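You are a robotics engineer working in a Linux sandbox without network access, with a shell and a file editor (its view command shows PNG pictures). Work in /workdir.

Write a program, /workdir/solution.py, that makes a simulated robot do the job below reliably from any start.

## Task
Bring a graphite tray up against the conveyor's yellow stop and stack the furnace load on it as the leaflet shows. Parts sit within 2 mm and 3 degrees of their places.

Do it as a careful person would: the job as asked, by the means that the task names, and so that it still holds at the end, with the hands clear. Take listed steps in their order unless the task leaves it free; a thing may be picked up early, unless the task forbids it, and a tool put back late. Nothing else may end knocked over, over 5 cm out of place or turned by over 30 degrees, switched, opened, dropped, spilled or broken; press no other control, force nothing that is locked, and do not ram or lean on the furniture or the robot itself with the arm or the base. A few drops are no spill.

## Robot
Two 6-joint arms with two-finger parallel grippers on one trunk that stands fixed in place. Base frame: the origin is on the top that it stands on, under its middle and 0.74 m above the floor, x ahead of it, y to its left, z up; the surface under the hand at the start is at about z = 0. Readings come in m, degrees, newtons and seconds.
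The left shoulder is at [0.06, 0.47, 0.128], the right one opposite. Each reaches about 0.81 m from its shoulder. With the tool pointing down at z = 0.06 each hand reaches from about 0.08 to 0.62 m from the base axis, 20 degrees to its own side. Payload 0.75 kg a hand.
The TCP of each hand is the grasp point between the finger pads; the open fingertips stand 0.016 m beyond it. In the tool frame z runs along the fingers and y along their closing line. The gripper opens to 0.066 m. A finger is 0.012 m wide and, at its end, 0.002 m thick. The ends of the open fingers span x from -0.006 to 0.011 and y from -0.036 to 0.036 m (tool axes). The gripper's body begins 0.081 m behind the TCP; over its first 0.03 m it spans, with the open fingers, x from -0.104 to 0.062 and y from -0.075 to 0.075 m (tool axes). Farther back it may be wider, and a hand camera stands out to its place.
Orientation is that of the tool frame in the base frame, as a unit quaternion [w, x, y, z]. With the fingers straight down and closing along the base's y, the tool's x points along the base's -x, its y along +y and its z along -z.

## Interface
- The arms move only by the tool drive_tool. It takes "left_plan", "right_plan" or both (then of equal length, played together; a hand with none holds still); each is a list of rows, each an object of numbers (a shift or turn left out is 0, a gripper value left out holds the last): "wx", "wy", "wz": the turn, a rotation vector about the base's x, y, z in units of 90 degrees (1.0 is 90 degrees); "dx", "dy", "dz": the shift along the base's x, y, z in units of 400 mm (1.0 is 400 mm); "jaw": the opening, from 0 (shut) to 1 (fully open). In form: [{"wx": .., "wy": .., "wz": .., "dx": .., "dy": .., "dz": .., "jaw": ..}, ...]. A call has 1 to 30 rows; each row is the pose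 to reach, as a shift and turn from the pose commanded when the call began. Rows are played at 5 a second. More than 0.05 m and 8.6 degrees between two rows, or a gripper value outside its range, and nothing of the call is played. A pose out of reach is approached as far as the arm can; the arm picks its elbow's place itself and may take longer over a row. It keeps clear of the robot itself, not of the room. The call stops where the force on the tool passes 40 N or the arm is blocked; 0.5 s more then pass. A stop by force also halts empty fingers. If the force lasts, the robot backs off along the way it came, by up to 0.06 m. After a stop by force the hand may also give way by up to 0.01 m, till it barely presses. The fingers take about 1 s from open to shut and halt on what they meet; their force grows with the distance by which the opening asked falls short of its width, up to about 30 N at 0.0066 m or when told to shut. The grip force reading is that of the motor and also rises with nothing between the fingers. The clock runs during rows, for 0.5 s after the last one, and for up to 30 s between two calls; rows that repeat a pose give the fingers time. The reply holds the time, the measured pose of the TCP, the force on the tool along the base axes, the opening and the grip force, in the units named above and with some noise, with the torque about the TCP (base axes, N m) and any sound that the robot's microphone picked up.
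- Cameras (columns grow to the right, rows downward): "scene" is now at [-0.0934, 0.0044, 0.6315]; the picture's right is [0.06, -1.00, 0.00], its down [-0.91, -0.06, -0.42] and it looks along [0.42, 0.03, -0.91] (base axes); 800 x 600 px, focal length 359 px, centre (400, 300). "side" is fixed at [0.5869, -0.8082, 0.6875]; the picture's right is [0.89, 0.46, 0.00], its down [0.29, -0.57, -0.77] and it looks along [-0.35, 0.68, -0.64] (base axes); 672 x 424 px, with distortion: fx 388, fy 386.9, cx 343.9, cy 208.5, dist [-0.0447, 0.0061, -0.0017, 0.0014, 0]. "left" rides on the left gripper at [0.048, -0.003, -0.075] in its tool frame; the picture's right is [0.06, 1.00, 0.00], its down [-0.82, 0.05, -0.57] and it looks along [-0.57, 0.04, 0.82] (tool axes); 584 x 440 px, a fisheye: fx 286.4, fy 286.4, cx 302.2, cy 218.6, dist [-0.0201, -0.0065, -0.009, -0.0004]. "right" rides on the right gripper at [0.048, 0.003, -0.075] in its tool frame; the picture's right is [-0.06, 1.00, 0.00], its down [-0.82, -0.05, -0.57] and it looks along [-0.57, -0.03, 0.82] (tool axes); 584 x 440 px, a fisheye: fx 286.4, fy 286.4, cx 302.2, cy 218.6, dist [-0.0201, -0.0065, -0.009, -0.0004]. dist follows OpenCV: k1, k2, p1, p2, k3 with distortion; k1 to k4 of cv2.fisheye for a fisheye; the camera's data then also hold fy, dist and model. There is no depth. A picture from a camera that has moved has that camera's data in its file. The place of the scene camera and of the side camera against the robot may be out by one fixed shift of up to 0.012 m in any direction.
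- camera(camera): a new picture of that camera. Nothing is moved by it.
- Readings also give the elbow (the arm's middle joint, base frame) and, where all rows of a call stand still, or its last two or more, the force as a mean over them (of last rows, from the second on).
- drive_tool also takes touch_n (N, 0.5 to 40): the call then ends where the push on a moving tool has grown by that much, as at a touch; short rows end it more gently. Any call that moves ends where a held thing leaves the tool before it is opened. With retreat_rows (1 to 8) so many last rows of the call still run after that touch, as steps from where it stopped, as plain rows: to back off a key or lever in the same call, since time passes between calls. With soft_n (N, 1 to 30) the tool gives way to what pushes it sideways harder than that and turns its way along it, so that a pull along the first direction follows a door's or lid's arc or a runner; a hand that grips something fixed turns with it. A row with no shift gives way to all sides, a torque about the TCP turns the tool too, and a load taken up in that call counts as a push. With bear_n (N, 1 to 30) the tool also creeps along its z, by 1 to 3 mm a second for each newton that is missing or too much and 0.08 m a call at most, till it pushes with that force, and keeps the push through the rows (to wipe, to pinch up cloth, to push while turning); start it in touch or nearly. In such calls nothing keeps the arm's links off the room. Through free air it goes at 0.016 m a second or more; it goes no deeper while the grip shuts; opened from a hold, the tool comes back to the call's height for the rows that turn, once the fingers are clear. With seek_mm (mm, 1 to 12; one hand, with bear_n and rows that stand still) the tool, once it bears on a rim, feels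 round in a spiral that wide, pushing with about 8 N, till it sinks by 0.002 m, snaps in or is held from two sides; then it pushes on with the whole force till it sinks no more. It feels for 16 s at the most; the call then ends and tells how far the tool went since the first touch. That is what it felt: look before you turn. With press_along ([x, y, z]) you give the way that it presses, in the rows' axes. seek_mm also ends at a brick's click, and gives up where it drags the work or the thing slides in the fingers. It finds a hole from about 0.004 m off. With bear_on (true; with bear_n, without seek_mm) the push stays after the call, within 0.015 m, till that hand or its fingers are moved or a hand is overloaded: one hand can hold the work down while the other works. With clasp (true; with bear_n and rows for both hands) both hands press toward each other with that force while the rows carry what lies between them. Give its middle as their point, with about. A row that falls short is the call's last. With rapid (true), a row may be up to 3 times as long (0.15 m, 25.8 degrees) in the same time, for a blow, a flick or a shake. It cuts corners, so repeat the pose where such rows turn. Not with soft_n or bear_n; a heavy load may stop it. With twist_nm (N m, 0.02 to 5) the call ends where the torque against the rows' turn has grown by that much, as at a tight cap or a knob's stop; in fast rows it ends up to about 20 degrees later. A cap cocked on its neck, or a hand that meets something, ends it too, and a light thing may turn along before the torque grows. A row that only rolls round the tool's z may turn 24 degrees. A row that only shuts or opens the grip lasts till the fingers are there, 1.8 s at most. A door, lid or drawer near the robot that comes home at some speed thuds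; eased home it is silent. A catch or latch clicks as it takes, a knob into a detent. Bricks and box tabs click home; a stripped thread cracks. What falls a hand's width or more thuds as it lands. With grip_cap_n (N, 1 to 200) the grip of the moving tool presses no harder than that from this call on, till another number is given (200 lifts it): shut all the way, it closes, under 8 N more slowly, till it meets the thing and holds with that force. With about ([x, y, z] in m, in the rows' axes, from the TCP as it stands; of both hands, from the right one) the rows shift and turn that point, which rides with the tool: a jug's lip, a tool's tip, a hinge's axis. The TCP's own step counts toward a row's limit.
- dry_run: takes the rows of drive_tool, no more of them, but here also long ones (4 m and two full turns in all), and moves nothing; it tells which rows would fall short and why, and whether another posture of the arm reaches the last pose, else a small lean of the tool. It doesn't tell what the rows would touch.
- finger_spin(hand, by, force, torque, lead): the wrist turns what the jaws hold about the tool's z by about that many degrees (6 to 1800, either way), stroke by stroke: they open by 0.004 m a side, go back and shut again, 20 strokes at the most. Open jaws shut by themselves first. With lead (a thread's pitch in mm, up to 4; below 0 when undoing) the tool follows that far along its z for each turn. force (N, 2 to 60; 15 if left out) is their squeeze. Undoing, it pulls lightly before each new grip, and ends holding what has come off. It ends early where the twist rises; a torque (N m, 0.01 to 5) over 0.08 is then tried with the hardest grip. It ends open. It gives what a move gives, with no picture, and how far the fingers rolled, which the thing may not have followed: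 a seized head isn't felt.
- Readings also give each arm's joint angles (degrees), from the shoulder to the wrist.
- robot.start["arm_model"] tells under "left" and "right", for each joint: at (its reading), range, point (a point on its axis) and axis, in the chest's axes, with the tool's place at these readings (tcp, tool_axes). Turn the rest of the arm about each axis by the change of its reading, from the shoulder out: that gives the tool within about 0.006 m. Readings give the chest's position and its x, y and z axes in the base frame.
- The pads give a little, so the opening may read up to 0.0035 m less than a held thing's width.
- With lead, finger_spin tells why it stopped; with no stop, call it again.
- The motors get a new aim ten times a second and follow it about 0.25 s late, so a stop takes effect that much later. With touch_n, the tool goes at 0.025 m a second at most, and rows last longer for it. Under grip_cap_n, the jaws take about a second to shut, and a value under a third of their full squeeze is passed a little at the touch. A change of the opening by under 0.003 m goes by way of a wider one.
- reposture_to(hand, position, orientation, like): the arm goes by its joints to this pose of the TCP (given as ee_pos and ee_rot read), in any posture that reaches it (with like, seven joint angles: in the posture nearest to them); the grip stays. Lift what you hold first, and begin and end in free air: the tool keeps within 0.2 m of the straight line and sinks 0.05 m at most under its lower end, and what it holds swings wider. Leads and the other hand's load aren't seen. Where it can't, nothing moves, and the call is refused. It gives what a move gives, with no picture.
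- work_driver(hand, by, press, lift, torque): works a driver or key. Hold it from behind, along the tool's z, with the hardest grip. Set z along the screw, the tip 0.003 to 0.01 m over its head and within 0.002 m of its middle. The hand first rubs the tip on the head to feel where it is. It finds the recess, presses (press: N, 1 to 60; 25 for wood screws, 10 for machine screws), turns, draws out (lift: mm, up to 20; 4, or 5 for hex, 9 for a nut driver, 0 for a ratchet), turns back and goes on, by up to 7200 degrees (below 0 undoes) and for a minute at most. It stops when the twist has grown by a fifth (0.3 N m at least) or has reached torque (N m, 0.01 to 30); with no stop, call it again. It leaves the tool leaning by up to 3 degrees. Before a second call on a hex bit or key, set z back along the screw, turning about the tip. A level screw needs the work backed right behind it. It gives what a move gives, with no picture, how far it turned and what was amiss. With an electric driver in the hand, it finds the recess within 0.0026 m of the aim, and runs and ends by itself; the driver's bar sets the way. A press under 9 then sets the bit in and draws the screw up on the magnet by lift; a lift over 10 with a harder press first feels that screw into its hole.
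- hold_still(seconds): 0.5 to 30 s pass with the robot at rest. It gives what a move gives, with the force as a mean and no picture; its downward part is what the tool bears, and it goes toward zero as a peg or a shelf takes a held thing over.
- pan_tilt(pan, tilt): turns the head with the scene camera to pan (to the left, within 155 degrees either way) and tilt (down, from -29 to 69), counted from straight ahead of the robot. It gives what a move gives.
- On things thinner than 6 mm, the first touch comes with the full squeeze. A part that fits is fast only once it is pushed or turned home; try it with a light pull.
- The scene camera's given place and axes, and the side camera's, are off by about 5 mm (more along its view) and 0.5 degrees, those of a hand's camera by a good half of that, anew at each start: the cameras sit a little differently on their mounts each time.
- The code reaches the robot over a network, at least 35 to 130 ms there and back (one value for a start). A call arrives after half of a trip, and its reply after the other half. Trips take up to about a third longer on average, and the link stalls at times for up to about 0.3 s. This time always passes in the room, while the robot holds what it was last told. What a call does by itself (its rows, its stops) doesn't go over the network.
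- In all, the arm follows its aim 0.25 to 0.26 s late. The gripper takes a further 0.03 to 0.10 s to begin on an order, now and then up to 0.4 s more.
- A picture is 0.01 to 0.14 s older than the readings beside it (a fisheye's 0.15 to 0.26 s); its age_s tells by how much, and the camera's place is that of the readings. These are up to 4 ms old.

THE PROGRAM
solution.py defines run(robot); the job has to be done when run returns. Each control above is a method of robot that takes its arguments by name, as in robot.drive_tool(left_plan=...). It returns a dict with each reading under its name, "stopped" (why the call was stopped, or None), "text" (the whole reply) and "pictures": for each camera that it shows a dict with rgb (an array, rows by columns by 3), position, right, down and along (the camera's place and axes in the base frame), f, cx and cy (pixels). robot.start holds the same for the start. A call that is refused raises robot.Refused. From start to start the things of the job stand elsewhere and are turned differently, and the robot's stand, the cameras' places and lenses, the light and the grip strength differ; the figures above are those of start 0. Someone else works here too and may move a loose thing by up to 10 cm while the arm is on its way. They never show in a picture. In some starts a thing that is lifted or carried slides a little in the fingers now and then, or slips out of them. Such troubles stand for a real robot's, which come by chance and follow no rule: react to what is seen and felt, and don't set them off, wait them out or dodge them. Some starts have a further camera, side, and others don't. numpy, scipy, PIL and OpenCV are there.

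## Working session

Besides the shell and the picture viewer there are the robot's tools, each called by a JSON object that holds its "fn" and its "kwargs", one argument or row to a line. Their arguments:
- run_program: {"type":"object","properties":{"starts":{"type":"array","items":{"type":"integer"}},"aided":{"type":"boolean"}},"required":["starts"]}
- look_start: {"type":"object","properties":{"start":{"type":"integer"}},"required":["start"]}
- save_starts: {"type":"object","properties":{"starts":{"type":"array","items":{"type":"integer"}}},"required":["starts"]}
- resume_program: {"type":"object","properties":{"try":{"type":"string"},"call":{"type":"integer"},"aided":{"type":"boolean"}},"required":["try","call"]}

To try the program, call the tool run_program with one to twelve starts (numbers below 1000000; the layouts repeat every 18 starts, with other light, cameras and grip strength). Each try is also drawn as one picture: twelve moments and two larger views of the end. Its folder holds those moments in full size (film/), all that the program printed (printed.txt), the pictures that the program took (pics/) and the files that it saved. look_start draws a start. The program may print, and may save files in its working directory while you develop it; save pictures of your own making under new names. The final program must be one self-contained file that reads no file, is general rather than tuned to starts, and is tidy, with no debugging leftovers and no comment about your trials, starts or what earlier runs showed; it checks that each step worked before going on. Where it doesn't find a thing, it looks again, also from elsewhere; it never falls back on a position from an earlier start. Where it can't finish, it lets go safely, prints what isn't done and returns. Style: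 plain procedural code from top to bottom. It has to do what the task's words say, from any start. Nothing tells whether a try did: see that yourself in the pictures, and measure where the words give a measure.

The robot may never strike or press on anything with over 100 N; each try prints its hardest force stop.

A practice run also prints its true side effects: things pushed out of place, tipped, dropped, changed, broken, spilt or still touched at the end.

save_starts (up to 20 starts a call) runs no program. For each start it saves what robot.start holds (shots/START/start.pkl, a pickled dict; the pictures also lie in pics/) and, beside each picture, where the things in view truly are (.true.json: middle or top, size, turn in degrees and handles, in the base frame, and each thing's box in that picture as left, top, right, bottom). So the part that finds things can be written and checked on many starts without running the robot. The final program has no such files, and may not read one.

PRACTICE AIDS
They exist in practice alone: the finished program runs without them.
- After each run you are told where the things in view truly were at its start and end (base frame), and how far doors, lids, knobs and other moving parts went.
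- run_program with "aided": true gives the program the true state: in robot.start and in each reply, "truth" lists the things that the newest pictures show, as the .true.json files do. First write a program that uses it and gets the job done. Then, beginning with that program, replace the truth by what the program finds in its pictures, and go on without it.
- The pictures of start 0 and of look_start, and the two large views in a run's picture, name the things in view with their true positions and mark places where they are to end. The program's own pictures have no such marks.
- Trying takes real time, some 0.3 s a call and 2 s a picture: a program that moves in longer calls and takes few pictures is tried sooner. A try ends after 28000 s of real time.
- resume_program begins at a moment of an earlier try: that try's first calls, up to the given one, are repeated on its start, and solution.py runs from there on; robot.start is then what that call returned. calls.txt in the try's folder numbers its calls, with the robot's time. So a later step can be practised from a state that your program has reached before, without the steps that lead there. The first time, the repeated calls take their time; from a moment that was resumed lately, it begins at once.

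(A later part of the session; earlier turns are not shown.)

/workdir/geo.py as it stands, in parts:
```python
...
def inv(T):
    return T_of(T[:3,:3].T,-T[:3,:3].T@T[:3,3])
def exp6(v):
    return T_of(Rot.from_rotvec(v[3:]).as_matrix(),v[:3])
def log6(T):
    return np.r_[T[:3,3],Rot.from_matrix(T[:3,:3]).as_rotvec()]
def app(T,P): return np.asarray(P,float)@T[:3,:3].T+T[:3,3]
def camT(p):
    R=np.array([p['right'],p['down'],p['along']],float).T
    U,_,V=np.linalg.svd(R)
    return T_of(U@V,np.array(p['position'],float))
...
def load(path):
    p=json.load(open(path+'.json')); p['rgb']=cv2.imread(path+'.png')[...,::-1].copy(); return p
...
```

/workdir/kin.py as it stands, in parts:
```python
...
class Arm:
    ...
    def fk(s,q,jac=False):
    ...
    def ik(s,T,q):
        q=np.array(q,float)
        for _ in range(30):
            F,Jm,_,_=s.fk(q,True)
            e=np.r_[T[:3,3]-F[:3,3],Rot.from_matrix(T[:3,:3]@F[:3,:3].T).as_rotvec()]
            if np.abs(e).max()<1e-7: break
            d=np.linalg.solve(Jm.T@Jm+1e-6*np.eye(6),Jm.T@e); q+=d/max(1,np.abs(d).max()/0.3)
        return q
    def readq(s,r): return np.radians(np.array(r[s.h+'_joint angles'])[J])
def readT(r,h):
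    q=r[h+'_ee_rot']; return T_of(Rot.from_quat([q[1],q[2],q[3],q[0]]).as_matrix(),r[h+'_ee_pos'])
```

```bash
cd /workdir; cat tmp/ba2.py; tail -30 /tmp/bash_jobs.1000/43fba945e5eb/stdout; ls shots/0 shots/0/pics; cat shots/0/pics/*scene.true.json | head -c 3000
```

```text
import sys; sys.path.insert(0,'.'); sys.path.insert(0,'tmp')
import ba1
from ba1 import *
out=pickle.load(open('tmp/ba1.pkl','rb'))
g=dict(G); g.update(t1x=.3,t1y=.115,t1a=np.radians(1),t2x=.3,t2y=.398,t2a=np.radians(-1),ly=-.0885,st=.025,sz=.071)
free=[k for k in g if k not in('t1y',)]
def setup(g):
    ba1.TL=planar(.3,g['ly'],0,0)
    return [planar(g['t1x'],g['t1y'],g['t1a'],BELT+g['th']),planar(g['t2x'],g['t2y'],g['t2a'],BELT+g['th'])]
def scene_all(T,g,eyeg):
    trays=setup(g); eye=T[:3,3]
    return np.vstack([moved(ba1.TL,line_edges(app(inv(ba1.TL),eye),g))]+[moved(t,tray_edges(app(inv(t),eye),g)) for t in trays])
for it,(sc,thr) in enumerate([([4,3],.55),([4,3],.55),([3,2],.55),([3,2],.55),([2,1.3],.55),([2,1.3],.6),([1.3,1],.65),([1.3,1],.65),([1,.8],.7),([1,.8],.7)]):
    A=np.diag([1/.004**2]*len(free)); b=np.zeros(len(free)); n=0; scs=[]
    for o in out:
        e=o['e']; pic=e['pic']; h=e['h']; ba1.W=e['r'][h+'_grip_width']; T0=camT(pic); Tt=readT(e['r'],h)
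        trays=setup(g)
        if it in (5,7) and o['sc']<.72:
            G.update({k:g[k] for k in G}); o['T']=coarse(pic,T0,Tt,trays); o['T']=fine(pic,o['T'],Tt,T0,trays,g)[0]
        T,s_,info=fine(pic,o['T'],Tt,T0,trays,g,[sc]); o['T']=T; o['sc']=s_; o['info']=info; scs.append(s_)
        if s_<thr: continue
        n+=1; keep=info['keep']; nrm=info['nrm']; Ti=inv(T)
        f=lambda x,g:(proj(pic,app(exp6(x)@Ti,mid(scene_all(T,g,None)[keep])))*nrm).sum(1)
        P=mid(scene_all(T,g,None)[keep]); f0=f(np.zeros(6),g)
        Jc=np.stack([((proj(pic,app(exp6(1e-6*v)@Ti,P))*nrm).sum(1)-f0)/1e-6 for v in np.eye(6)],1)
        Jg=np.stack([(f(np.zeros(6),{**g,k:g[k]+1e-6})-f0)/1e-6 for k in free],1)
        w=info['w']; Hc=Jc.T@(Jc*w[:,None])+np.eye(6)*100; Hx=Jc.T@(Jg*w[:,None]); K=np.linalg.solve(Hc,Hx)
        A+=Jg.T@(Jg*w[:,None])-Hx.T@K; b+=Jg.T@(w*info['e'])-K.T@(Jc.T@(w*info['e']))
    d=np.linalg.solve(A,b)
    for k,v in zip(free,d): g[k]+=v*1.5
    print(it,n,np.round(np.median(scs),3),{k:round(float(v)*1000,2) for k,v in g.items()},flush=True)
for o in out: o['e']['pic'].pop('soft',None)
pickle.dump((out,g),open('tmp/ba2.pkl','wb'))
print([(o['s'],o['i'],round(float(o['sc']),2)) for o in out if o['sc']<.75])
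mont([draw(o['e']['pic'],o['info'],1.5) for o in out if o['s']==2 and o['i'] in (5,13,19,26)],'tmp/a.png',2)
0 73 0.648 {'hx': 65.77, 'hy': 103.94, 'px': 47.54, 'py': 57.52, 'rp': 15.53, 'dp': 4.06, 'rs': 9.44, 'ds': 2.45, 'rh': 5.86, 'th': 5.15, 'bx': 6.6, 'by': 34.82, 'bh': 18.64, 'ri': 87.69, 'ro': 105.35, 'rz': 54.33, 'r0': -29.09, 'r1': 629.65, 'sw': 88.14, 'st': 22.96, 'sz': 68.31, 'tw': 86.2, 't1x': 299.91, 't1y': 115.0, 't1a': 17.58, 't2x': 300.1, 't2y': 396.67, 't2a': -10.46, 'ly': -89.36}
1 80 0.705 {'hx': 65.86, 'hy': 104.04, 'px': 47.87, 'py': 58.09, 'rp': 15.24, 'dp': 0.44, 'rs': 9.32, 'ds': 1.21, 'rh': 6.1, 'th': 4.71, 'bx': 6.61, 'by': 34.48, 'bh': 19.21, 'ri': 87.98, 'ro': 105.71, 'rz': 53.83, 'r0': -29.34, 'r1': 631.35, 'sw': 88.32, 'st': 23.16, 'sz': 67.15, 'tw': 86.86, 't1x': 299.69, 't1y': 115.0, 't1a': 17.91, 't2x': 299.91, 't2y': 397.33, 't2a': -10.08, 'ly': -91.04}
2 83 0.768 {'hx': 66.05, 'hy': 104.19, 'px': 47.91, 'py': 57.99, 'rp': 16.27, 'dp': 5.91, 'rs': 9.97, 'ds': 2.15, 'rh': 6.17, 'th': 6.08, 'bx': 6.7, 'by': 34.74, 'bh': 18.67, 'ri': 88.56, 'ro': 105.83, 'rz': 54.35, 'r0': -29.34, 'r1': 633.93, 'sw': 88.17, 'st': 23.54, 'sz': 66.93, 'tw': 87.08, 't1x': 299.96, 't1y': 115.0, 't1a': 18.61, 't2x': 300.06, 't2y': 397.64, 't2a': -11.16, 'ly': -92.32}
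3 83 0.765 {'hx': 65.9, 'hy': 103.92, 'px': 47.8, 'py': 57.92, 'rp': 15.22, 'dp': 0.5, 'rs': 9.96, 'ds': 1.21, 'rh': 6.28, 'th': 6.01, 'bx': 6.61, 'by': 34.49, 'bh': 19.44, 'ri': 88.45, 'ro': 105.66, 'rz': 55.08, 'r0': -29.29, 'r1': 634.7, 'sw': 88.01, 'st': 23.58, 'sz': 66.99, 'tw': 87.04, 't1x': 300.01, 't1y': 115.0, 't1a': 17.97, 't2x': 300.11, 't2y': 397.49, 't2a': -10.43, 'ly': -92.48}
4 83 0.858 {'hx': 65.87, 'hy': 103.96, 'px': 47.86, 'py': 57.97, 'rp': 16.18, 'dp': 4.98, 'rs': 10.3, 'ds': 2.05, 'rh': 6.24, 'th': 6.78, 'bx': 6.57, 'by': 34.59, 'bh': 18.97, 'ri': 88.63, 'ro': 105.62, 'rz': 55.22, 'r0': -29.28, 'r1': 635.52, 'sw': 88.02, 'st': 23.67, 'sz': 67.3, 'tw': 87.03, 't1x': 300.19, 't1y': 115.0, 't1a': 17.73, 't2x': 300.33, 't2y': 397.43, 't2a': -11.59, 'ly': -92.78}
5 84 0.824 {'hx': 65.86, 'hy': 103.88, 'px': 47.82, 'py': 57.92, 'rp': 15.43, 'dp': 1.8, 'rs': 10.25, 'ds': 1.78, 'rh': 6.13, 'th': 6.4, 'bx': 6.62, 'by': 34.48, 'bh': 19.25, 'ri': 88.61, 'ro': 105.65, 'rz': 55.23, 'r0': -29.32, 'r1': 635.85, 'sw': 88.02, 'st': 23.66, 'sz': 67.2, 'tw': 87.03, 't1x': 300.16, 't1y': 115.0, 't1a': 17.56, 't2x': 300.33, 't2y': 397.5, 't2a': -10.71, 'ly': -92.66}
6 84 0.872 {'hx': 65.82, 'hy': 103.89, 'px': 47.84, 'py': 57.93, 'rp': 15.9, 'dp': 3.65, 'rs': 10.4, 'ds': 2.18, 'rh': 6.03, 'th': 6.66, 'bx': 6.56, 'by': 34.49, 'bh': 19.09, 'ri': 88.62, 'ro': 105.66, 'rz': 55.2, 'r0': -29.36, 'r1': 636.16, 'sw': 88.0, 'st': 23.7, 'sz': 67.35, 'tw': 86.93, 't1x': 300.18, 't1y': 115.0, 't1a': 17.38, 't2x': 300.39, 't2y': 397.52, 't2a': -10.72, 'ly': -92.75}
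7 84 0.866 {'hx': 65.82, 'hy': 103.86, 'px': 47.8, 'py': 57.92, 'rp': 15.59, 'dp': 2.42, 'rs': 10.37, 'ds': 2.18, 'rh': 5.93, 'th': 6.57, 'bx': 6.58, 'by': 34.47, 'bh': 19.19, 'ri': 88.61, 'ro': 105.66, 'rz': 55.27, 'r0': -29.38, 'r1': 636.28, 'sw': 88.01, 'st': 23.7, 'sz': 67.31, 'tw': 86.87, 't1x': 300.18, 't1y': 115.0, 't1a': 17.41, 't2x': 300.4, 't2y': 397.55, 't2a': -10.65, 'ly': -92.74}
8 84 0.876 {'hx': 65.8, 'hy': 103.87, 'px': 47.83, 'py': 57.93, 'rp': 15.79, 'dp': 3.15, 'rs': 10.47, 'ds': 2.55, 'rh': 5.76, 'th': 6.72, 'bx': 6.56, 'by': 34.46, 'bh': 19.11, 'ri': 88.61, 'ro': 105.68, 'rz': 55.26, 'r0': -29.38, 'r1': 636.54, 'sw': 88.01, 'st': 23.71, 'sz': 67.4, 'tw': 86.81, 't1x': 300.2, 't1y': 115.0, 't1a': 17.23, 't2x': 300.41, 't2y': 397.6, 't2a': -10.33, 'ly': -92.78}
9 84 0.876 {'hx': 65.8, 'hy': 103.86, 'px': 47.81, 'py': 57.92, 'rp': 15.66, 'dp': 2.65, 'rs': 10.46, 'ds': 2.57, 'rh': 5.7, 'th': 6.68, 'bx': 6.57, 'by': 34.45, 'bh': 19.15, 'ri': 88.62, 'ro': 105.69, 'rz': 55.28, 'r0': -29.39, 'r1': 636.64, 'sw': 88.01, 'st': 23.71, 'sz': 67.37, 'tw': 86.77, 't1x': 300.18, 't1y': 115.0, 't1a': 17.28, 't2x': 300.41, 't2y': 397.61, 't2a': -10.39, 'ly': -92.77}
[(0, 13, 0.52), (0, 18, 0.39), (0, 19, 0.26), (2, 18, 0.29), (2, 22, 0.33), (7, 18, 0.32)]
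shots/0:
pics
start.pkl

shots/0/pics:
000_left.json
000_left.png
000_left.true.json
000_right.json
000_right.png
000_right.true.json
000_scene.json
000_scene.png
000_scene.true.json
000_side.json
000_side.png
000_side.true.json
{"time_s": 0.0, "things": [{"name": "pocketed graphite tray", "centre": [0.3, 0.115, 0.06], "size": [0.245, 0.17, 0.027], "yaw": -89.0, "tilt": 0, "foot_top_z": [0.046, 0.073], "handles": [[0.3, 0.115, 0.064]], "box": [282, 195, 421, 279]}, {"name": "pocketed graphite tray", "centre": [0.3, 0.398, 0.06], "size": [0.245, 0.17, 0.027], "yaw": -91.0, "tilt": 0, "foot_top_z": [0.046, 0.073], "handles": [[0.3, 0.398, 0.064]], "box": [128, 188, 282, 269]}, {"name": "thick iron ring", "centre": [0.259, -0.205, 0.007], "size": [0.03, 0.03, 0.014], "yaw": -65.0, "tilt": 0, "foot_top_z": [0.0, 0.014], "box": [511, 267, 529, 284]}, {"name": "flanged iron bush", "centre": [0.482, -0.214, 0.011], "size": [0.03, 0.03, 0.022], "yaw": -36.0, "tilt": 0, "foot_top_z": [0.0, 0.022], "box": [510, 178, 524, 193]}, {"name": "thick iron ring", "centre": [0.132, -0.152, 0.007], "size": [0.03, 0.03, 0.014], "yaw": 174.0, "tilt": 0, "foot_top_z": [0.0, 0.014], "box": [485, 327, 504, 345]}, {"name": "flanged iron bush", "centre": [0.133, -0.36, 0.011], "size": [0.03, 0.03, 0.022], "yaw": 28.0, "tilt": 0, "foot_top_z": [0.0, 0.022], "box": [602, 336, 623, 353]}, {"name": "thick iron ring", "centre": [0.241, -0.386, 0.007], "size": [0.03, 0.03, 0.014], "yaw": -3.0, "tilt": 0, "foot_top_z": [0.0, 0.014], "box": [607, 282, 627, 299]}, {"name": "flanged iron bush", "centre": [0.524, -0.361, 0.011], "size": [0.03, 0.03, 0.022], "yaw": 65.0, "tilt": 0, "foot_top_z": [0.0, 0.022], "box": [575, 167, 591, 182]}, {"name": "thick iron ring", "centre": [0.382, -0.226, 0.007], "size": [0.03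, 0.03, 0.014], "yaw": 37.0, "tilt": 0, "foot_top_z": [0.0, 0.014], "box": [518, 216, 534, 231]}, {"name": "flanged iron bush", "centre": [0.475, -0.48, 0.011], "size": [0.03, 0.03, 0.022], "yaw": -104.0, "tilt": 0, "foot_top_z": [0.0, 0.022], "box": [633, 187, 651, 203]}, {"name": "thick iron ring", "centre": [0.411, -0.164, 0.007], "size": [0.03, 0.03, 0.014], "yaw": 154.0, "tilt": 0, "foot_top_z": [0.0, 0.014], "box": [488, 203, 503, 218]}, {"name": "flanged iron bush", "centre": [0.156, -0.229, 0.011], "size": [0.03, 0.03, 0.022], "yaw": -54.0, "tilt": 0, "foot_top_z": [0.0, 0.022], "box": [528, 319, 546, 336]}, {"name": "thick iron ring", "centre": [0.374, -0.313, 0.007], "size": [0.03, 0.03, 0.014], "yaw": 77.0, "tilt": 0, "foot_top_z": [0.0, 0.014], "box": [560, 222, 578, 237]}, {"name": "flanged iron bush", "centre": [0.434, -0.37, 0.011], "size": [0.03, 0.03, 0.022], "yaw": -7.0, "tilt": 0, "foot_top_z": [0.0, 0.022], "box": [584, 200, 601, 215]}, {"name": "ceramic post", "centre": [0.318, -0.312, 0.02], "size": [0.02, 0.02, 0.04], "yaw": -16.0, "tilt": 0, "foot_top_z": [0.0, 0.041], "box": [566, 241, 584, 259]}, {"name": "ceramic post", "centre": [0.318, -0.37, 0.02], "size": [0.02, 0.02, 0.04], "yaw": -54.0, "tilt": 0, "foot_top_z": [0.0, 0.041], "box": [595, 243, 614, 260]}]}
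```

View /workdir/start0/pics/000_scene.png

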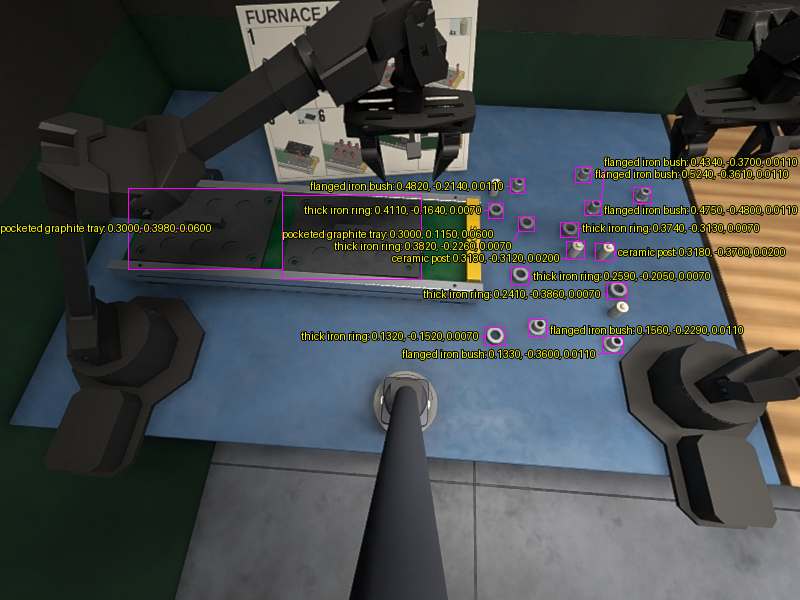

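View /workdir/tmp/a.png

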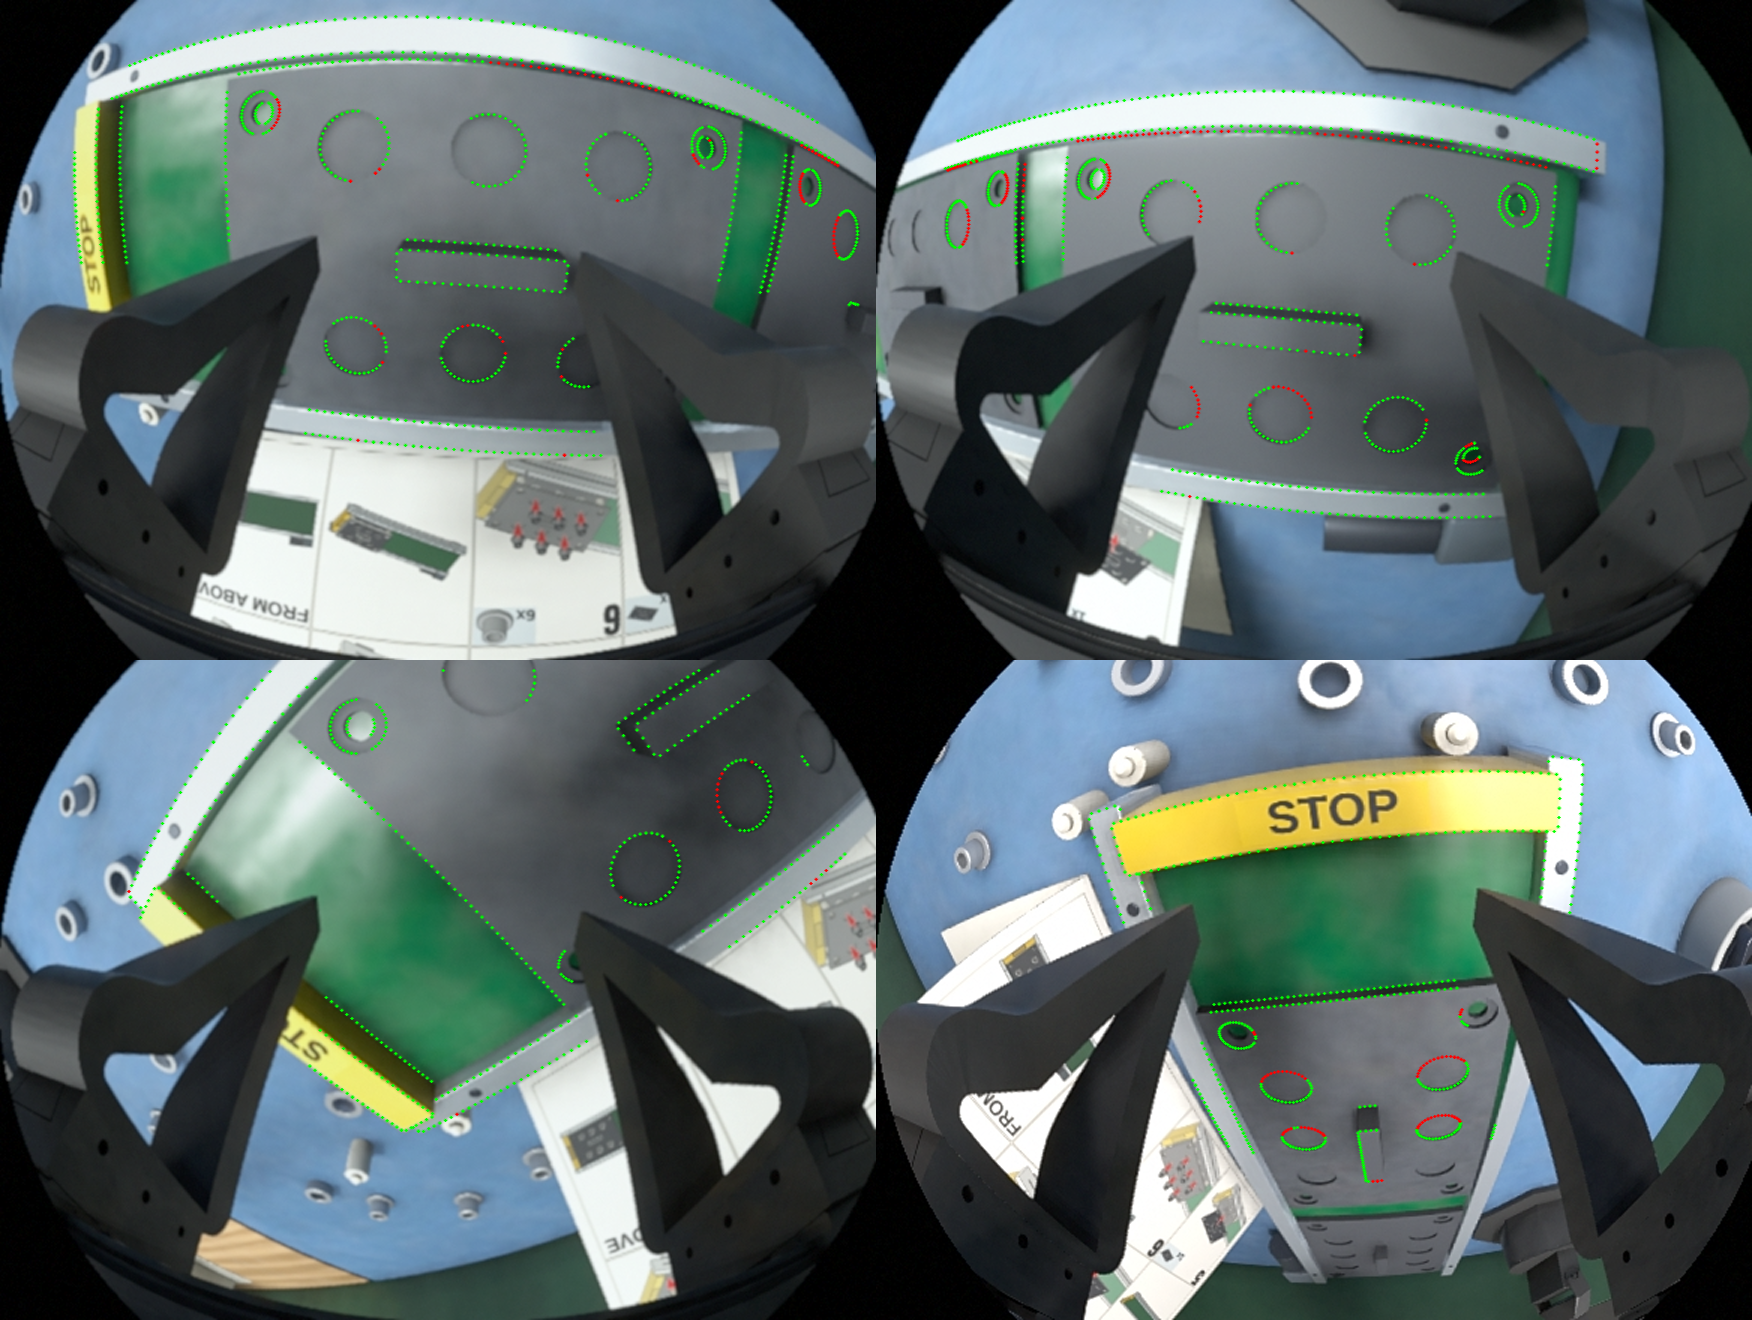

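```bash
cd /workdir; cat mont.py; ls runs/003_start0 runs/003_start0/pics; python -c "
import pickle
s=pickle.load(open('shots/0/start.pkl','rb'))
print(s.keys()); print(s['arm_model']); print(s['text'][:1500] if 'text' in s else '')
print({k:v for k,v in s['pictures']['left'].items() if k!='rgb'})
"
```

```text
import sys, cv2, numpy as np
def mont(files, out, cols=3, scale=1.0, gamma=1.0):
    ims=[]
    for f in files:
        im=cv2.imread(f) if isinstance(f,str) else f
        if gamma!=1: im=(255*(im/255.)**gamma).astype(np.uint8)
        if scale!=1: im=cv2.resize(im,None,fx=scale,fy=scale,interpolation=cv2.INTER_CUBIC if scale>1 else cv2.INTER_AREA)
        if isinstance(f,str): cv2.putText(im,f.split('/')[-1][:-4],(5,18),0,0.55,(0,255,255),1)
        ims.append(im)
    h=max(i.shape[0] for i in ims); w=max(i.shape[1] for i in ims)
    rows=(len(ims)+cols-1)//cols
    M=np.zeros((rows*h,cols*w,3),np.uint8)
    for k,i in enumerate(ims): M[k//cols*h:k//cols*h+i.shape[0],k%cols*w:k%cols*w+i.shape[1]]=i
    cv2.imwrite(out,M)
if __name__=="__main__":
    mont(sys.argv[5:],sys.argv[1],int(sys.argv[2]),float(sys.argv[3]),float(sys.argv[4]))
runs/003_start0:
calls.txt
film
film.png
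log.pkl
pics
printed.txt
solution.py

runs/003_start0/pics:
000_left.json
000_left.png
000_right.json
000_right.png
000_scene.json
000_scene.png
000_side.json
000_side.png
002_right.json
002_right.png
005_left.json
005_left.png
009_left.json
009_left.png
012_left.json
012_left.png
016_left.json
016_left.png
019_left.json
019_left.png
023_left.json
023_left.png
026_left.json
026_left.png
030_left.json
030_left.png
033_left.json
033_left.png
037_left.json
037_left.png
041_left.json
041_left.png
044_left.json
044_left.png
047_left.json
047_left.png
051_left.json
051_left.png
055_right.json
055_right.png
058_right.json
058_right.png
062_right.json
062_right.png
065_right.json
065_right.png
069_right.json
069_right.png
072_right.json
072_right.png
076_right.json
076_right.png
dict_keys(['stopped', 'text', 't', 'left_ee_pos', 'left_ee_rot', 'left_ft_force', 'left_moment', 'left_grip_width', 'left_finger_force', 'left_joint angles', 'left_elbow', 'right_ee_pos', 'right_ee_rot', 'right_ft_force', 'right_moment', 'right_grip_width', 'right_finger_force', 'right_joint angles', 'right_elbow', 'chest position', 'chest axes', 'head pan, tilt', 'pictures', 'arm_model'])
{'left': {'at': [63.05, 34.87, 0.0, 36.31, 0.04, 109.78, 62.67], 'range': [[-175.0, 175.0], [-104.0, 70.0], [0.0, 0.0], [2.0, 178.0], [-175.0, 175.0], [-105.0, 126.0], [-175.0, 175.0]], 'point': [[0.06, 0.47, -0.048], [0.06, 0.47, 0.0], [0.06, 0.47, 0.0], [0.1599, 0.2736, 0.2121], [0.2457, 0.1048, 0.2766], [0.2886, 0.0204, 0.3089], [0.2877, 0.022, 0.2042]], 'axis': [[0.0, 0.0, -1.0], [0.8914, 0.4533, 0.0], [0.0, 0.0, 0.0], [0.8914, 0.4533, 0.0], [-0.429, 0.8437, -0.3226], [0.8915, 0.4531, -0.0006], [0.0081, -0.0147, 0.9999]], 'slides': [False, False, False, False, False, False, False], 'tcp': [0.287, 0.0234, 0.1092], 'tool_axes':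 [[-1.0, 0.006, 0.0074], [0.0061, 0.9999, 0.0146], [-0.0073, 0.0147, -0.9999]]}, 'right': {'at': [26.73, -19.89, 0.0, 101.97, 0.1, 98.7, 26.48], 'range': [[-175.0, 175.0], [-104.0, 70.0], [0.0, 0.0], [2.0, 178.0], [-175.0, 175.0], [-105.0, 126.0], [-175.0, 175.0]], 'point': [[0.06, -0.47, -0.048], [0.06, -0.47, 0.0], [0.06, -0.47, 0.0], [0.0189, -0.4907, 0.3024], [0.1958, -0.4016, 0.33], [0.2842, -0.3571, 0.3437], [0.2829, -0.3575, 0.239]], 'axis': [[0.0, 0.0, 1.0], [-0.4498, 0.8931, 0.0], [0.0, 0.0, 0.0], [-0.4498, 0.8931, 0.0], [0.8846, 0.4455, 0.1378], [-0.45, 0.893, 0.0018], [-0.013, -0.0046, -0.9999]], 'slides': [False, False, False, False, False, False, False], 'tcp': [0.2817, -0.358, 0.144], 'tool_axes': [[-0.9999, -0.0038, 0.0122], [-0.0038, 1.0, -0.0045], [-0.0122, -0.0046, -0.9999]]}}
t: 0.0
left_ee_pos: [0.287, 0.0234, 0.2373]
left_ee_rot: [-0.003, 0.003, 1.0, 0.007]
left_ft_force: [-1.3, -0.1, 0.3]
left_moment: [-0.01, 0.0, -0.01]
left_grip_width: 0.0662
left_finger_force: 0.1
left_joint angles: [63.0, 34.9, 0.0, 36.3, 0.0, 109.8, 62.7]
left_elbow: [0.1601, 0.2739, 0.3394]
right_ee_pos: [0.2816, -0.3581, 0.2721]
right_ee_rot: [-0.006, -0.002, 1.0, -0.003]
right_ft_force: [0.6, -0.6, 0.5]
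right_moment: [-0.02, -0.01, -0.01]
right_grip_width: 0.0661
right_finger_force: 0.1
right_joint angles: [26.7, -19.9, 0.0, 102.0, 0.1, 98.7, 26.5]
right_elbow: [0.0205, -0.4895, 0.4292]
chest position: [-0.0, 0.0001, 0.1278]
chest axes: [[1.0, -0.0004, 0.0], [0.0004, 1.0, 0.0], [0.0, 0.0, 1.0]]
head pan, tilt: [3.7, 65.3]
{'position': array([0.2399, 0.0187, 0.3134]), 'right': array([-0.053 ,  0.9985,  0.0158]), 'down': array([0.8202, 0.0346, 0.5711]), 'along': array([ 0.5697,  0.0431, -0.8207]), 'f': 286.4, 'cx': 302.2, 'cy': 218.6, 'fy': 286.4, 'dist': array([-0.0201, -0.0065, -0.009 , -0.0004]), 'model': 'fisheye', 'age_s': 0.176}
```

```bash
cd /workdir; cat > tmp/cal.py <<'EOF'
import sys; sys.path.insert(0,'.')
from kin import *
np.set_printoptions(suppress=True,precision=2,linewidth=200)
out,g=pickle.load(open('tmp/ba2.pkl','rb'))
for s in (0,2,7):
    L=pickle.load(open(f'runs/004_start{s}/log.pkl','rb')); st=L[0]['r']
    for h in ('left','right'):
        A=Arm(st,h); V=[o for o in out if o['s']==s and o['e']['h']==h and o['sc']>.72]
        if len(V)<4: continue
        Q=[A.ik(readT(o['e']['r'],h),A.readq(o['e']['r'])) for o in V]
        M=inv(readT(V[0]['e']['r'],h))@camT(V[0]['e']['pic'])
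        def lever(q):
            F,Jm,pts,axs=A.fk(q,True); c=app(F,[0,0,-.1]); 
            t=np.array([np.cross(c-pts[i],[0,0,-1])@axs[i] for i in range(6)])
            t[1]+=.8*np.cross(pts[2]-pts[1],[0,0,-1])@axs[1]
            return t
        def pred(x,q):
            return exp6(x[12:18])@A.fk(q+x[:6]+x[18:24]*lever(q))@M@exp6(x[6:12])
        for name,sig in (('off+mount+base',np.r_[[.04]*6,[.003]*3,[.01]*3,[.003]*3,[.005]*3,[1e-6]*6]),('+compl',np.r_[[.04]*6,[.003]*3,[.01]*3,[.003]*3,[.005]*3,[.1]*6])):
            def res(x):
                return np.r_[np.concatenate([log6(inv(pred(x,q))@o['T'])/np.r_[[.0005]*3,[.003]*3] for q,o in zip(Q,V)]),x/sig]
            x=least_squares(res,np.zeros(24),x_scale=sig).x
            R=np.array([log6(inv(pred(x,q))@o['T']) for q,o in zip(Q,V)])
            tip=np.array([(o['T']@inv(M)-pred(x,q)@inv(M))[:3,3] for q,o in zip(Q,V)])
            print(s,h,len(V),name,'rms mm',R[:,:3].std(0)*1000,'deg',np.degrees(R[:,3:].std(0)),'tip',tip.std(0)*1000)
            print('   off',np.degrees(x[:6]),'mount',x[6:9]*1000,np.degrees(x[9:12]),'base',x[12:15]*1000,np.degrees(x[15:18]),'c',np.degrees(x[18:]))
        if s==2:
            for o,q,r,t in zip(V,Q,R,tip): print(o['i'],o['e']['tag'],np.degrees(q),r[:3]*1000,np.degrees(r[3:]),t*1000,round(o['sc'],2))
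EOF
OMP_NUM_THREADS=1 python tmp/cal.py; cat runs/004_start0/solution.py
```

```text
0 left 17 off+mount+base rms mm [0.29 0.24 0.24] deg [0.11 0.07 0.09] tip [0.25 0.17 0.23]
   off [ 0.42 -0.14 -0.12 -0.35 -2.19  5.71] mount [0.68 2.14 4.85] [-0.2  -0.02 -0.47] base [-4.91 -1.43 -0.31] [-0.09  0.27  0.35] c [ 0. -0. -0. -0. -0.  0.]
0 left 17 +compl rms mm [0.29 0.22 0.19] deg [0.1  0.07 0.08] tip [0.23 0.16 0.19]
   off [ 0.37  0.04 -0.26 -0.25 -2.29  5.64] mount [0.68 2.43 4.54] [-0.28  0.01 -0.45] base [-5.07 -1.08 -0.93] [-0.03  0.25  0.36] c [ 0.   -0.29  0.46 -3.8  -3.77  0.  ]
0 right 10 off+mount+base rms mm [0.45 0.55 0.54] deg [0.08 0.1  0.08] tip [0.44 0.56 0.38]
   off [ 2.25  0.04  0.08 -6.6  -0.33 -2.39] mount [ 1.56 -0.26  0.46] [ 0.17  0.32 -0.02] base [ 0.42  4.57 -1.27] [-0.25 -0.02  0.11] c [ 0.  0.  0. -0. -0. -0.]
0 right 10 +compl rms mm [0.44 0.53 0.56] deg [0.07 0.09 0.08] tip [0.45 0.53 0.41]
   off [ 2.25  0.07 -0.23 -6.59 -0.37 -2.39] mount [ 1.55 -0.12  0.28] [ 0.17  0.32 -0.02] base [ 0.43  4.45 -1.36] [-0.27 -0.02  0.11] c [ 0.   -0.04  1.12 -1.33 -2.58 -0.01]
2 left 18 off+mount+base rms mm [0.38 0.24 0.18] deg [0.12 0.11 0.06] tip [0.3  0.15 0.18]
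   off [-0.56 -0.32  0.34  2.18 -0.03 -0.67] mount [ 2.66  0.33 -5.34] [-0.18 -0.17 -0.17] base [1.44 2.37 1.71] [-0.17  0.27 -0.08] c [-0. -0. -0. -0. -0.  0.]
2 left 18 +compl rms mm [0.39 0.24 0.18] deg [0.11 0.1  0.06] tip [0.3  0.15 0.18]
   off [-0.57 -0.28  0.39  2.24 -0.07 -0.69] mount [ 2.67  0.51 -5.54] [-0.23 -0.15 -0.15] base [1.43 2.55 1.14] [-0.13  0.25 -0.07] c [ 0.   -0.09 -0.23 -2.14 -3.24  0.  ]
5 ('step', 0, 1) [54.52 18.81 80.69  8.07 85.55 54.08] [ 0.15 -0.07  0.02] [-0.02 -0.07  0.01] [-0.03  0.04 -0.03] 0.87
6 ('step', 0, -1) [55.57 18.77 81.79  8.03 85.37 55.04] [ 0.32 -0.02 -0.11] [ 0.06 -0.09  0.  ] [-0.16  0.16  0.05] 0.86
7 ('step', 1, 1) [55.01 16.88 84.75  8.07 84.46 54.34] [ 0.02  0.08 -0.14] [ 0.01 -0.14  0.02] [ 0.02 -0.19  0.15] 0.85
8 ('step', 1, -1) [55.46 17.19 82.85  8.13 84.73 54.91] [-0.03  0.3  -0.07] [ 0.04 -0.04  0.05] [ 0.2  -0.07  0.17] 0.86
9 ('step', 2, 1) [55.61 17.51 80.75  8.14 87.06 55.24] [ 0.25 -0.42 -0.04] [-0.08 -0.07  0.02] [-0.29  0.12 -0.1 ] 0.86
10 ('step', 2, -1) [55.7  17.53 81.84  8.05 85.28 55.37] [ 0.19 -0.   -0.01] [ 0.05 -0.1   0.05] [-0.08  0.04 -0.02] 0.86
11 view [44.57  8.63 97.18 13.59 89.33 42.33] [ 0.29 -0.27  0.2 ] [ 0.03 -0.04 -0.06] [-0.27  0.2  -0.27] 0.84
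12 view [ 30.98  -3.7  111.44  10.79  89.61  29.21] [ 0.06  0.03 -0.25] [ 0.07 -0.04 -0.03] [-0.13 -0.01  0.23] 0.84
13 view [  9.38 -11.52 120.09   3.9   91.15   8.86] [-0.33  0.06  0.09] [0.12 0.14 0.08] [-0.08 -0.12 -0.11] 0.84
14 view [ 23.67 -14.56 122.76 -11.2   88.42 -34.47] [-0.48  0.35 -0.12] [0.08 0.09 0.06] [-0.18 -0.34  0.2 ] 0.82
15 view [  8.74 -19.3  127.24 -19.78  75.99 -75.71] [-0.56  0.34  0.07] [ 0.07  0.01 -0.05] [-0.52 -0.27  0.01] 0.84
16 view [ 44.62  -4.24  93.7  -15.12 104.2  -47.71] [ 1.08  0.23 -0.38] [-0.08 -0.14 -0.17] [ 0.86 -0.18  0.44] 0.81
17 view [ 61.49  29.96  64.04 -10.06 104.07 -29.44] [-0.33 -0.06  0.2 ] [-0.12  0.17 -0.04] [-0.07 -0.18 -0.16] 0.86
19 view [63.3  37.47 53.35 -0.66 89.51 18.24] [ 0.14  0.01 -0.03] [-0.01  0.01  0.01] [0.11 0.11 0.04] 0.88
20 view [69.56 39.43 48.4  -0.99 92.65 69.13] [ 0.08 -0.55 -0.11] [-0.21  0.02 -0.08] [-0.24  0.09 -0.05] 0.89
21 view [79.4  26.46 72.85  0.   81.8  59.78] [ 0.13 -0.26  0.47] [-0.27 -0.02  0.06] [ 0.41 -0.02 -0.33] 0.88
23 view [ 57.32  16.5   82.23  -0.9   80.63 102.34] [-0.47  0.18 -0.04] [0.08 0.11 0.06] [ 0.23 -0.19  0.07] 0.84
24 view [ 48.64   3.45 101.28  -0.58  76.49 128.68] [-0.44  0.08  0.1 ] [0.16 0.21 0.  ] [ 0.09 -0.1  -0.17] 0.8
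2 right 10 off+mount+base rms mm [0.37 0.45 0.27] deg [0.11 0.1  0.04] tip [0.31 0.38 0.16]
   off [ 0.52 -0.17  0.21 -0.98 -1.53  4.06] mount [-0.3   1.53  3.2 ] [-0.25 -0.23  0.16] base [-2.56  1.48 -0.97] [-0.09  0.06 -0.17] c [ 0.  0.  0. -0. -0.  0.]
2 right 10 +compl rms mm [0.35 0.43 0.26] deg [0.09 0.1  0.04] tip [0.31 0.34 0.11]
   off [ 0.51 -0.11 -0.07 -0.96 -1.6   4.05] mount [-0.32  1.71  2.97] [-0.24 -0.23  0.16] base [-2.53  1.39 -0.88] [-0.11  0.04 -0.17] c [ 0.   -0.07  1.15 -0.9  -4.9   0.  ]
25 view [ 46.44  -4.11 111.02   3.11  64.06 -14.71] [ 0.12 -0.06  0.2 ] [-0.06  0.02 -0.01] [-0.02  0.22 -0.11] 0.94
26 view [ 56.82  17.19  81.8    0.6   80.68 -33.4 ] [-0.12  0.09  0.05] [-0.01  0.02 -0.03] [0.11 0.1  0.02] 0.91
27 view [ 63.06  37.37  49.22  -0.1   93.59 -27.47] [-0.28 -0.46 -0.12] [ 0.01  0.09 -0.02] [ 0.1  -0.48 -0.18] 0.89
28 view [62.29 34.32 60.15 -0.72 87.37 17.37] [-0.69 -0.38 -0.3 ] [0.   0.07 0.04] [-0.03 -0.75  0.05] 0.88
29 view [68.44 32.31 61.6  -1.64 86.92 68.38] [-0.17 -0.21 -0.26] [-0.07  0.02  0.07] [-0.25 -0.09  0.14] 0.86
30 view [ 56.39  31.31  51.49  17.48 107.36  61.15] [0.49 0.88 0.03] [ 0.18 -0.12  0.02] [0.63 0.22 0.14] 0.91
31 view [79.27 24.99 73.21  0.38 82.2  58.44] [ 0.07 -0.53 -0.18] [-0.15 -0.02 -0.04] [-0.35 -0.04 -0.05] 0.9
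32 view [ 81.1   -1.56 124.89 -16.38  41.    46.61] [ 0.48 -0.07 -0.21] [-0.07 -0.22  0.02] [-0.19 -0.    0.15] 0.92
33 view [ 82.47  -7.12 116.62 -15.04  55.63  44.58] [-0.19  0.25  0.44] [-0.01  0.13  0.04] [ 0.39  0.33 -0.01] 0.94
34 view [ 32.13  19.83  77.73  11.63  84.42 -89.01] [0.28 0.54 0.44] [ 0.15 -0.   -0.08] [-0.44  0.38 -0.07] 0.97
7 left 19 off+mount+base rms mm [0.41 0.21 0.23] deg [0.12 0.13 0.07] tip [0.3  0.15 0.2 ]
   off [ 0.45 -0.08  0.36 -1.88  1.15  1.15] mount [-0.23  0.53 -4.93] [ 0.12 -0.19 -0.21] base [ 4.02 -0.01 -1.63] [ 0.04  0.04 -0.31] c [ 0. -0. -0. -0. -0. -0.]
7 left 19 +compl rms mm [0.41 0.2  0.22] deg [0.09 0.12 0.07] tip [0.29 0.15 0.2 ]
   off [ 0.43 -0.06  0.27 -1.82  1.09  1.13] mount [-0.23  0.86 -5.31] [ 0.04 -0.15 -0.19] base [ 3.97  0.16 -2.34] [ 0.08  0.05 -0.3 ] c [-0.   -0.08  0.36 -3.98 -4.94  0.  ]
7 right 10 off+mount+base rms mm [0.57 0.72 0.78] deg [0.1  0.19 0.11] tip [0.49 0.56 0.77]
   off [-1.24 -0.42  0.58  3.33  1.05 -2.77] mount [ 2.48  1.28 -2.68] [-0.01  0.04 -0.28] base [ 3.72 -0.78  4.75] [0.36 0.37 0.25] c [ 0.  0.  0. -0. -0.  0.]
7 right 10 +compl rms mm [0.56 0.72 0.77] deg [0.07 0.19 0.11] tip [0.51 0.52 0.77]
   off [-1.24 -0.51  0.55  3.32  1.08 -2.76] mount [ 2.48  1.57 -3.15] [ 0.01  0.04 -0.27] base [ 3.71 -0.79  3.86] [0.33 0.38 0.25] c [-0.    0.09  0.05 -3.84 -2.38  0.  ]
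import sys; sys.path.insert(0,'/workdir')
from devlib import *
def run(robot):
    t0=time.time()
    D=Dev(robot)
    D.go('right',[0.3,-0.4,0.25],down())
    D.go('left',[0.38,0.15,0.22],down(0,15),hold=2)
    for j in (1,0.75,0.5,0.25,0):
        D.rel('left',[0,0,0],jaw=j,hold=4); D.pic('left',('jaw',j))
    D.rel('left',[0,0,0],jaw=1,hold=4)
    D.go('left',[0.28,0.1,0.14],down(0,-10),hold=2)
    for ax in range(3):
        for sgn in (1,-1):
            for k in range(12):
                d=np.zeros(3); d[ax]=sgn*0.001
                D.rel('left',d,hold=1,tag=('step',ax,sgn,k))
            D.pic('left',('step',ax,sgn))
    for k in range(4):
        D.rel('left',[0,0,0],hold=4,tag=('null',k))
    print(time.time()-t0)
    for p,yaw,tilt in [([0.27,0.2,0.15],0,-20),([0.27,0.3,0.15],0,-20),([0.27,0.42,0.15],0,-20),([0.27,0.42,0.15],-60,-20),([0.3,0.5,0.15],-90,-20),([0.3,0.3,0.25],-90,-20),([0.3,0.1,0.15],-90,-20),([0.3,0.0,0.15],-90,0),([0.3,0.0,0.13],-45,0),([0.25,-0.03,0.13],0,0),([0.15,0.0,0.13],-20,0),([0.15,0.1,0.08],-20,0),([0.3,0.1,0.15],45,0),([0.3,0.2,0.15],80,0)]:
        D.go('left',p,down(yaw,tilt),hold=3); D.pic('left','view')
    D.go('left',[0.3,0.4,0.25],down())
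    for p,yaw,tilt in [([0.3,-0.2,0.15],60,10),([0.3,-0.1,0.15],90,0),([0.3,-0.0,0.15],90,0),([0.3,-0.02,0.13],45,0),([0.25,0.0,0.13],0,0),([0.27,-0.05,0.2],0,-20),([0.15,0.0,0.13],20,0),([0.15,-0.12,0.07],45,20),([0.15,-0.12,0.15],45,20),([0.42,-0.2,0.15],120,10)]:
        D.go('right',p,down(yaw,tilt),hold=3); D.pic('right','view')
    D.save()
    print(time.time()-t0)
```

```bash
cd /workdir; python mont.py tmp/a.png 3 1.1 1 runs/003_start0/pics/{055,058,062,065,069,072}_right.png; cat runs/003_start0/solution.py | tail -25
```

```text
        w = (R * R0.inv()).as_rotvec(degrees=True)
        n = int(max(1, np.ceil(np.linalg.norm(d) / 0.03), np.ceil(np.linalg.norm(w) / 7)))
        rows = []
        for i in list(range(1, n + 1)) + [n] * hold:
            s = i / n
            row = dict(zip(("dx", "dy", "dz", "wx", "wy", "wz"), map(float, np.r_[d * s / 0.4, w * s / 90])))
            if jaw is not None: row["jaw"] = jaw
            rows.append(row)
        st["r"] = r = robot.drive_tool(**{h + "_plan": rows}, **kw)
        p1, R1 = pose(r, h)
        print("go", h, np.round(p, 4), "err mm", np.round((p1 - p) * 1000, 1), "rot", np.round((R1 * R.inv()).as_rotvec(degrees=True), 2), r["stopped"], r[h + "_ft_force"], list(r.get("pictures", {})), r["t"])
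        return r
    def pic(c):
        r = robot.camera(camera=c)
        log.append((c, r))
        return r
    r = go("right", [0.3, -0.35, 0.25], down())
    print(r["text"]); print(r.keys())
    r = pic("right"); print(r["text"]); print(r.keys())
    for p, yaw, tilt in [([0.3, 0.115, 0.2], 0, 0), ([0.3, 0.115, 0.13], 0, 0), ([0.28, 0.115, 0.16], 0, -25), ([0.25, 0.03, 0.10], 0, -10), ([0.25, 0.02, 0.075], 0, 0),([0.30, 0.02, 0.11], 0, 0),
                         ([0.3, 0.115, 0.13], -90, 0), ([0.3, 0.115, 0.2], -90, 0), ([0.3, 0.25, 0.2], -90, 0), ([0.3, 0.4, 0.2], -90, 0), ([0.33, 0.2, 0.25], 0, 10), ([0.38, 0.15, 0.22], 0, 10), ([0.38, 0.05, 0.2], 0, 10), ([0.3, 0.4, 0.25], 0, 0)]:
        go("left", p, down(yaw, tilt)); go("left", p, down(yaw, tilt)); pic("left")
    for p, yaw, tilt in [([0.318, -0.312, 0.12], 0, 0), ([0.318, -0.312, 0.06], 0, 0), ([0.259, -0.205, 0.06], 0, 0), ([0.259, -0.205, 0.03], 0, 0), ([0.434, -0.37, 0.08], 0, 0), ([0.434, -0.37, 0.045], 0, 0),([0.3, -0.2, 0.12], 60, 20)]:
        go("right", p, down(yaw, tilt)); go("right", p, down(yaw, tilt)); pic("right")
    pickle.dump(log, open("log.pkl", "wb"))
```

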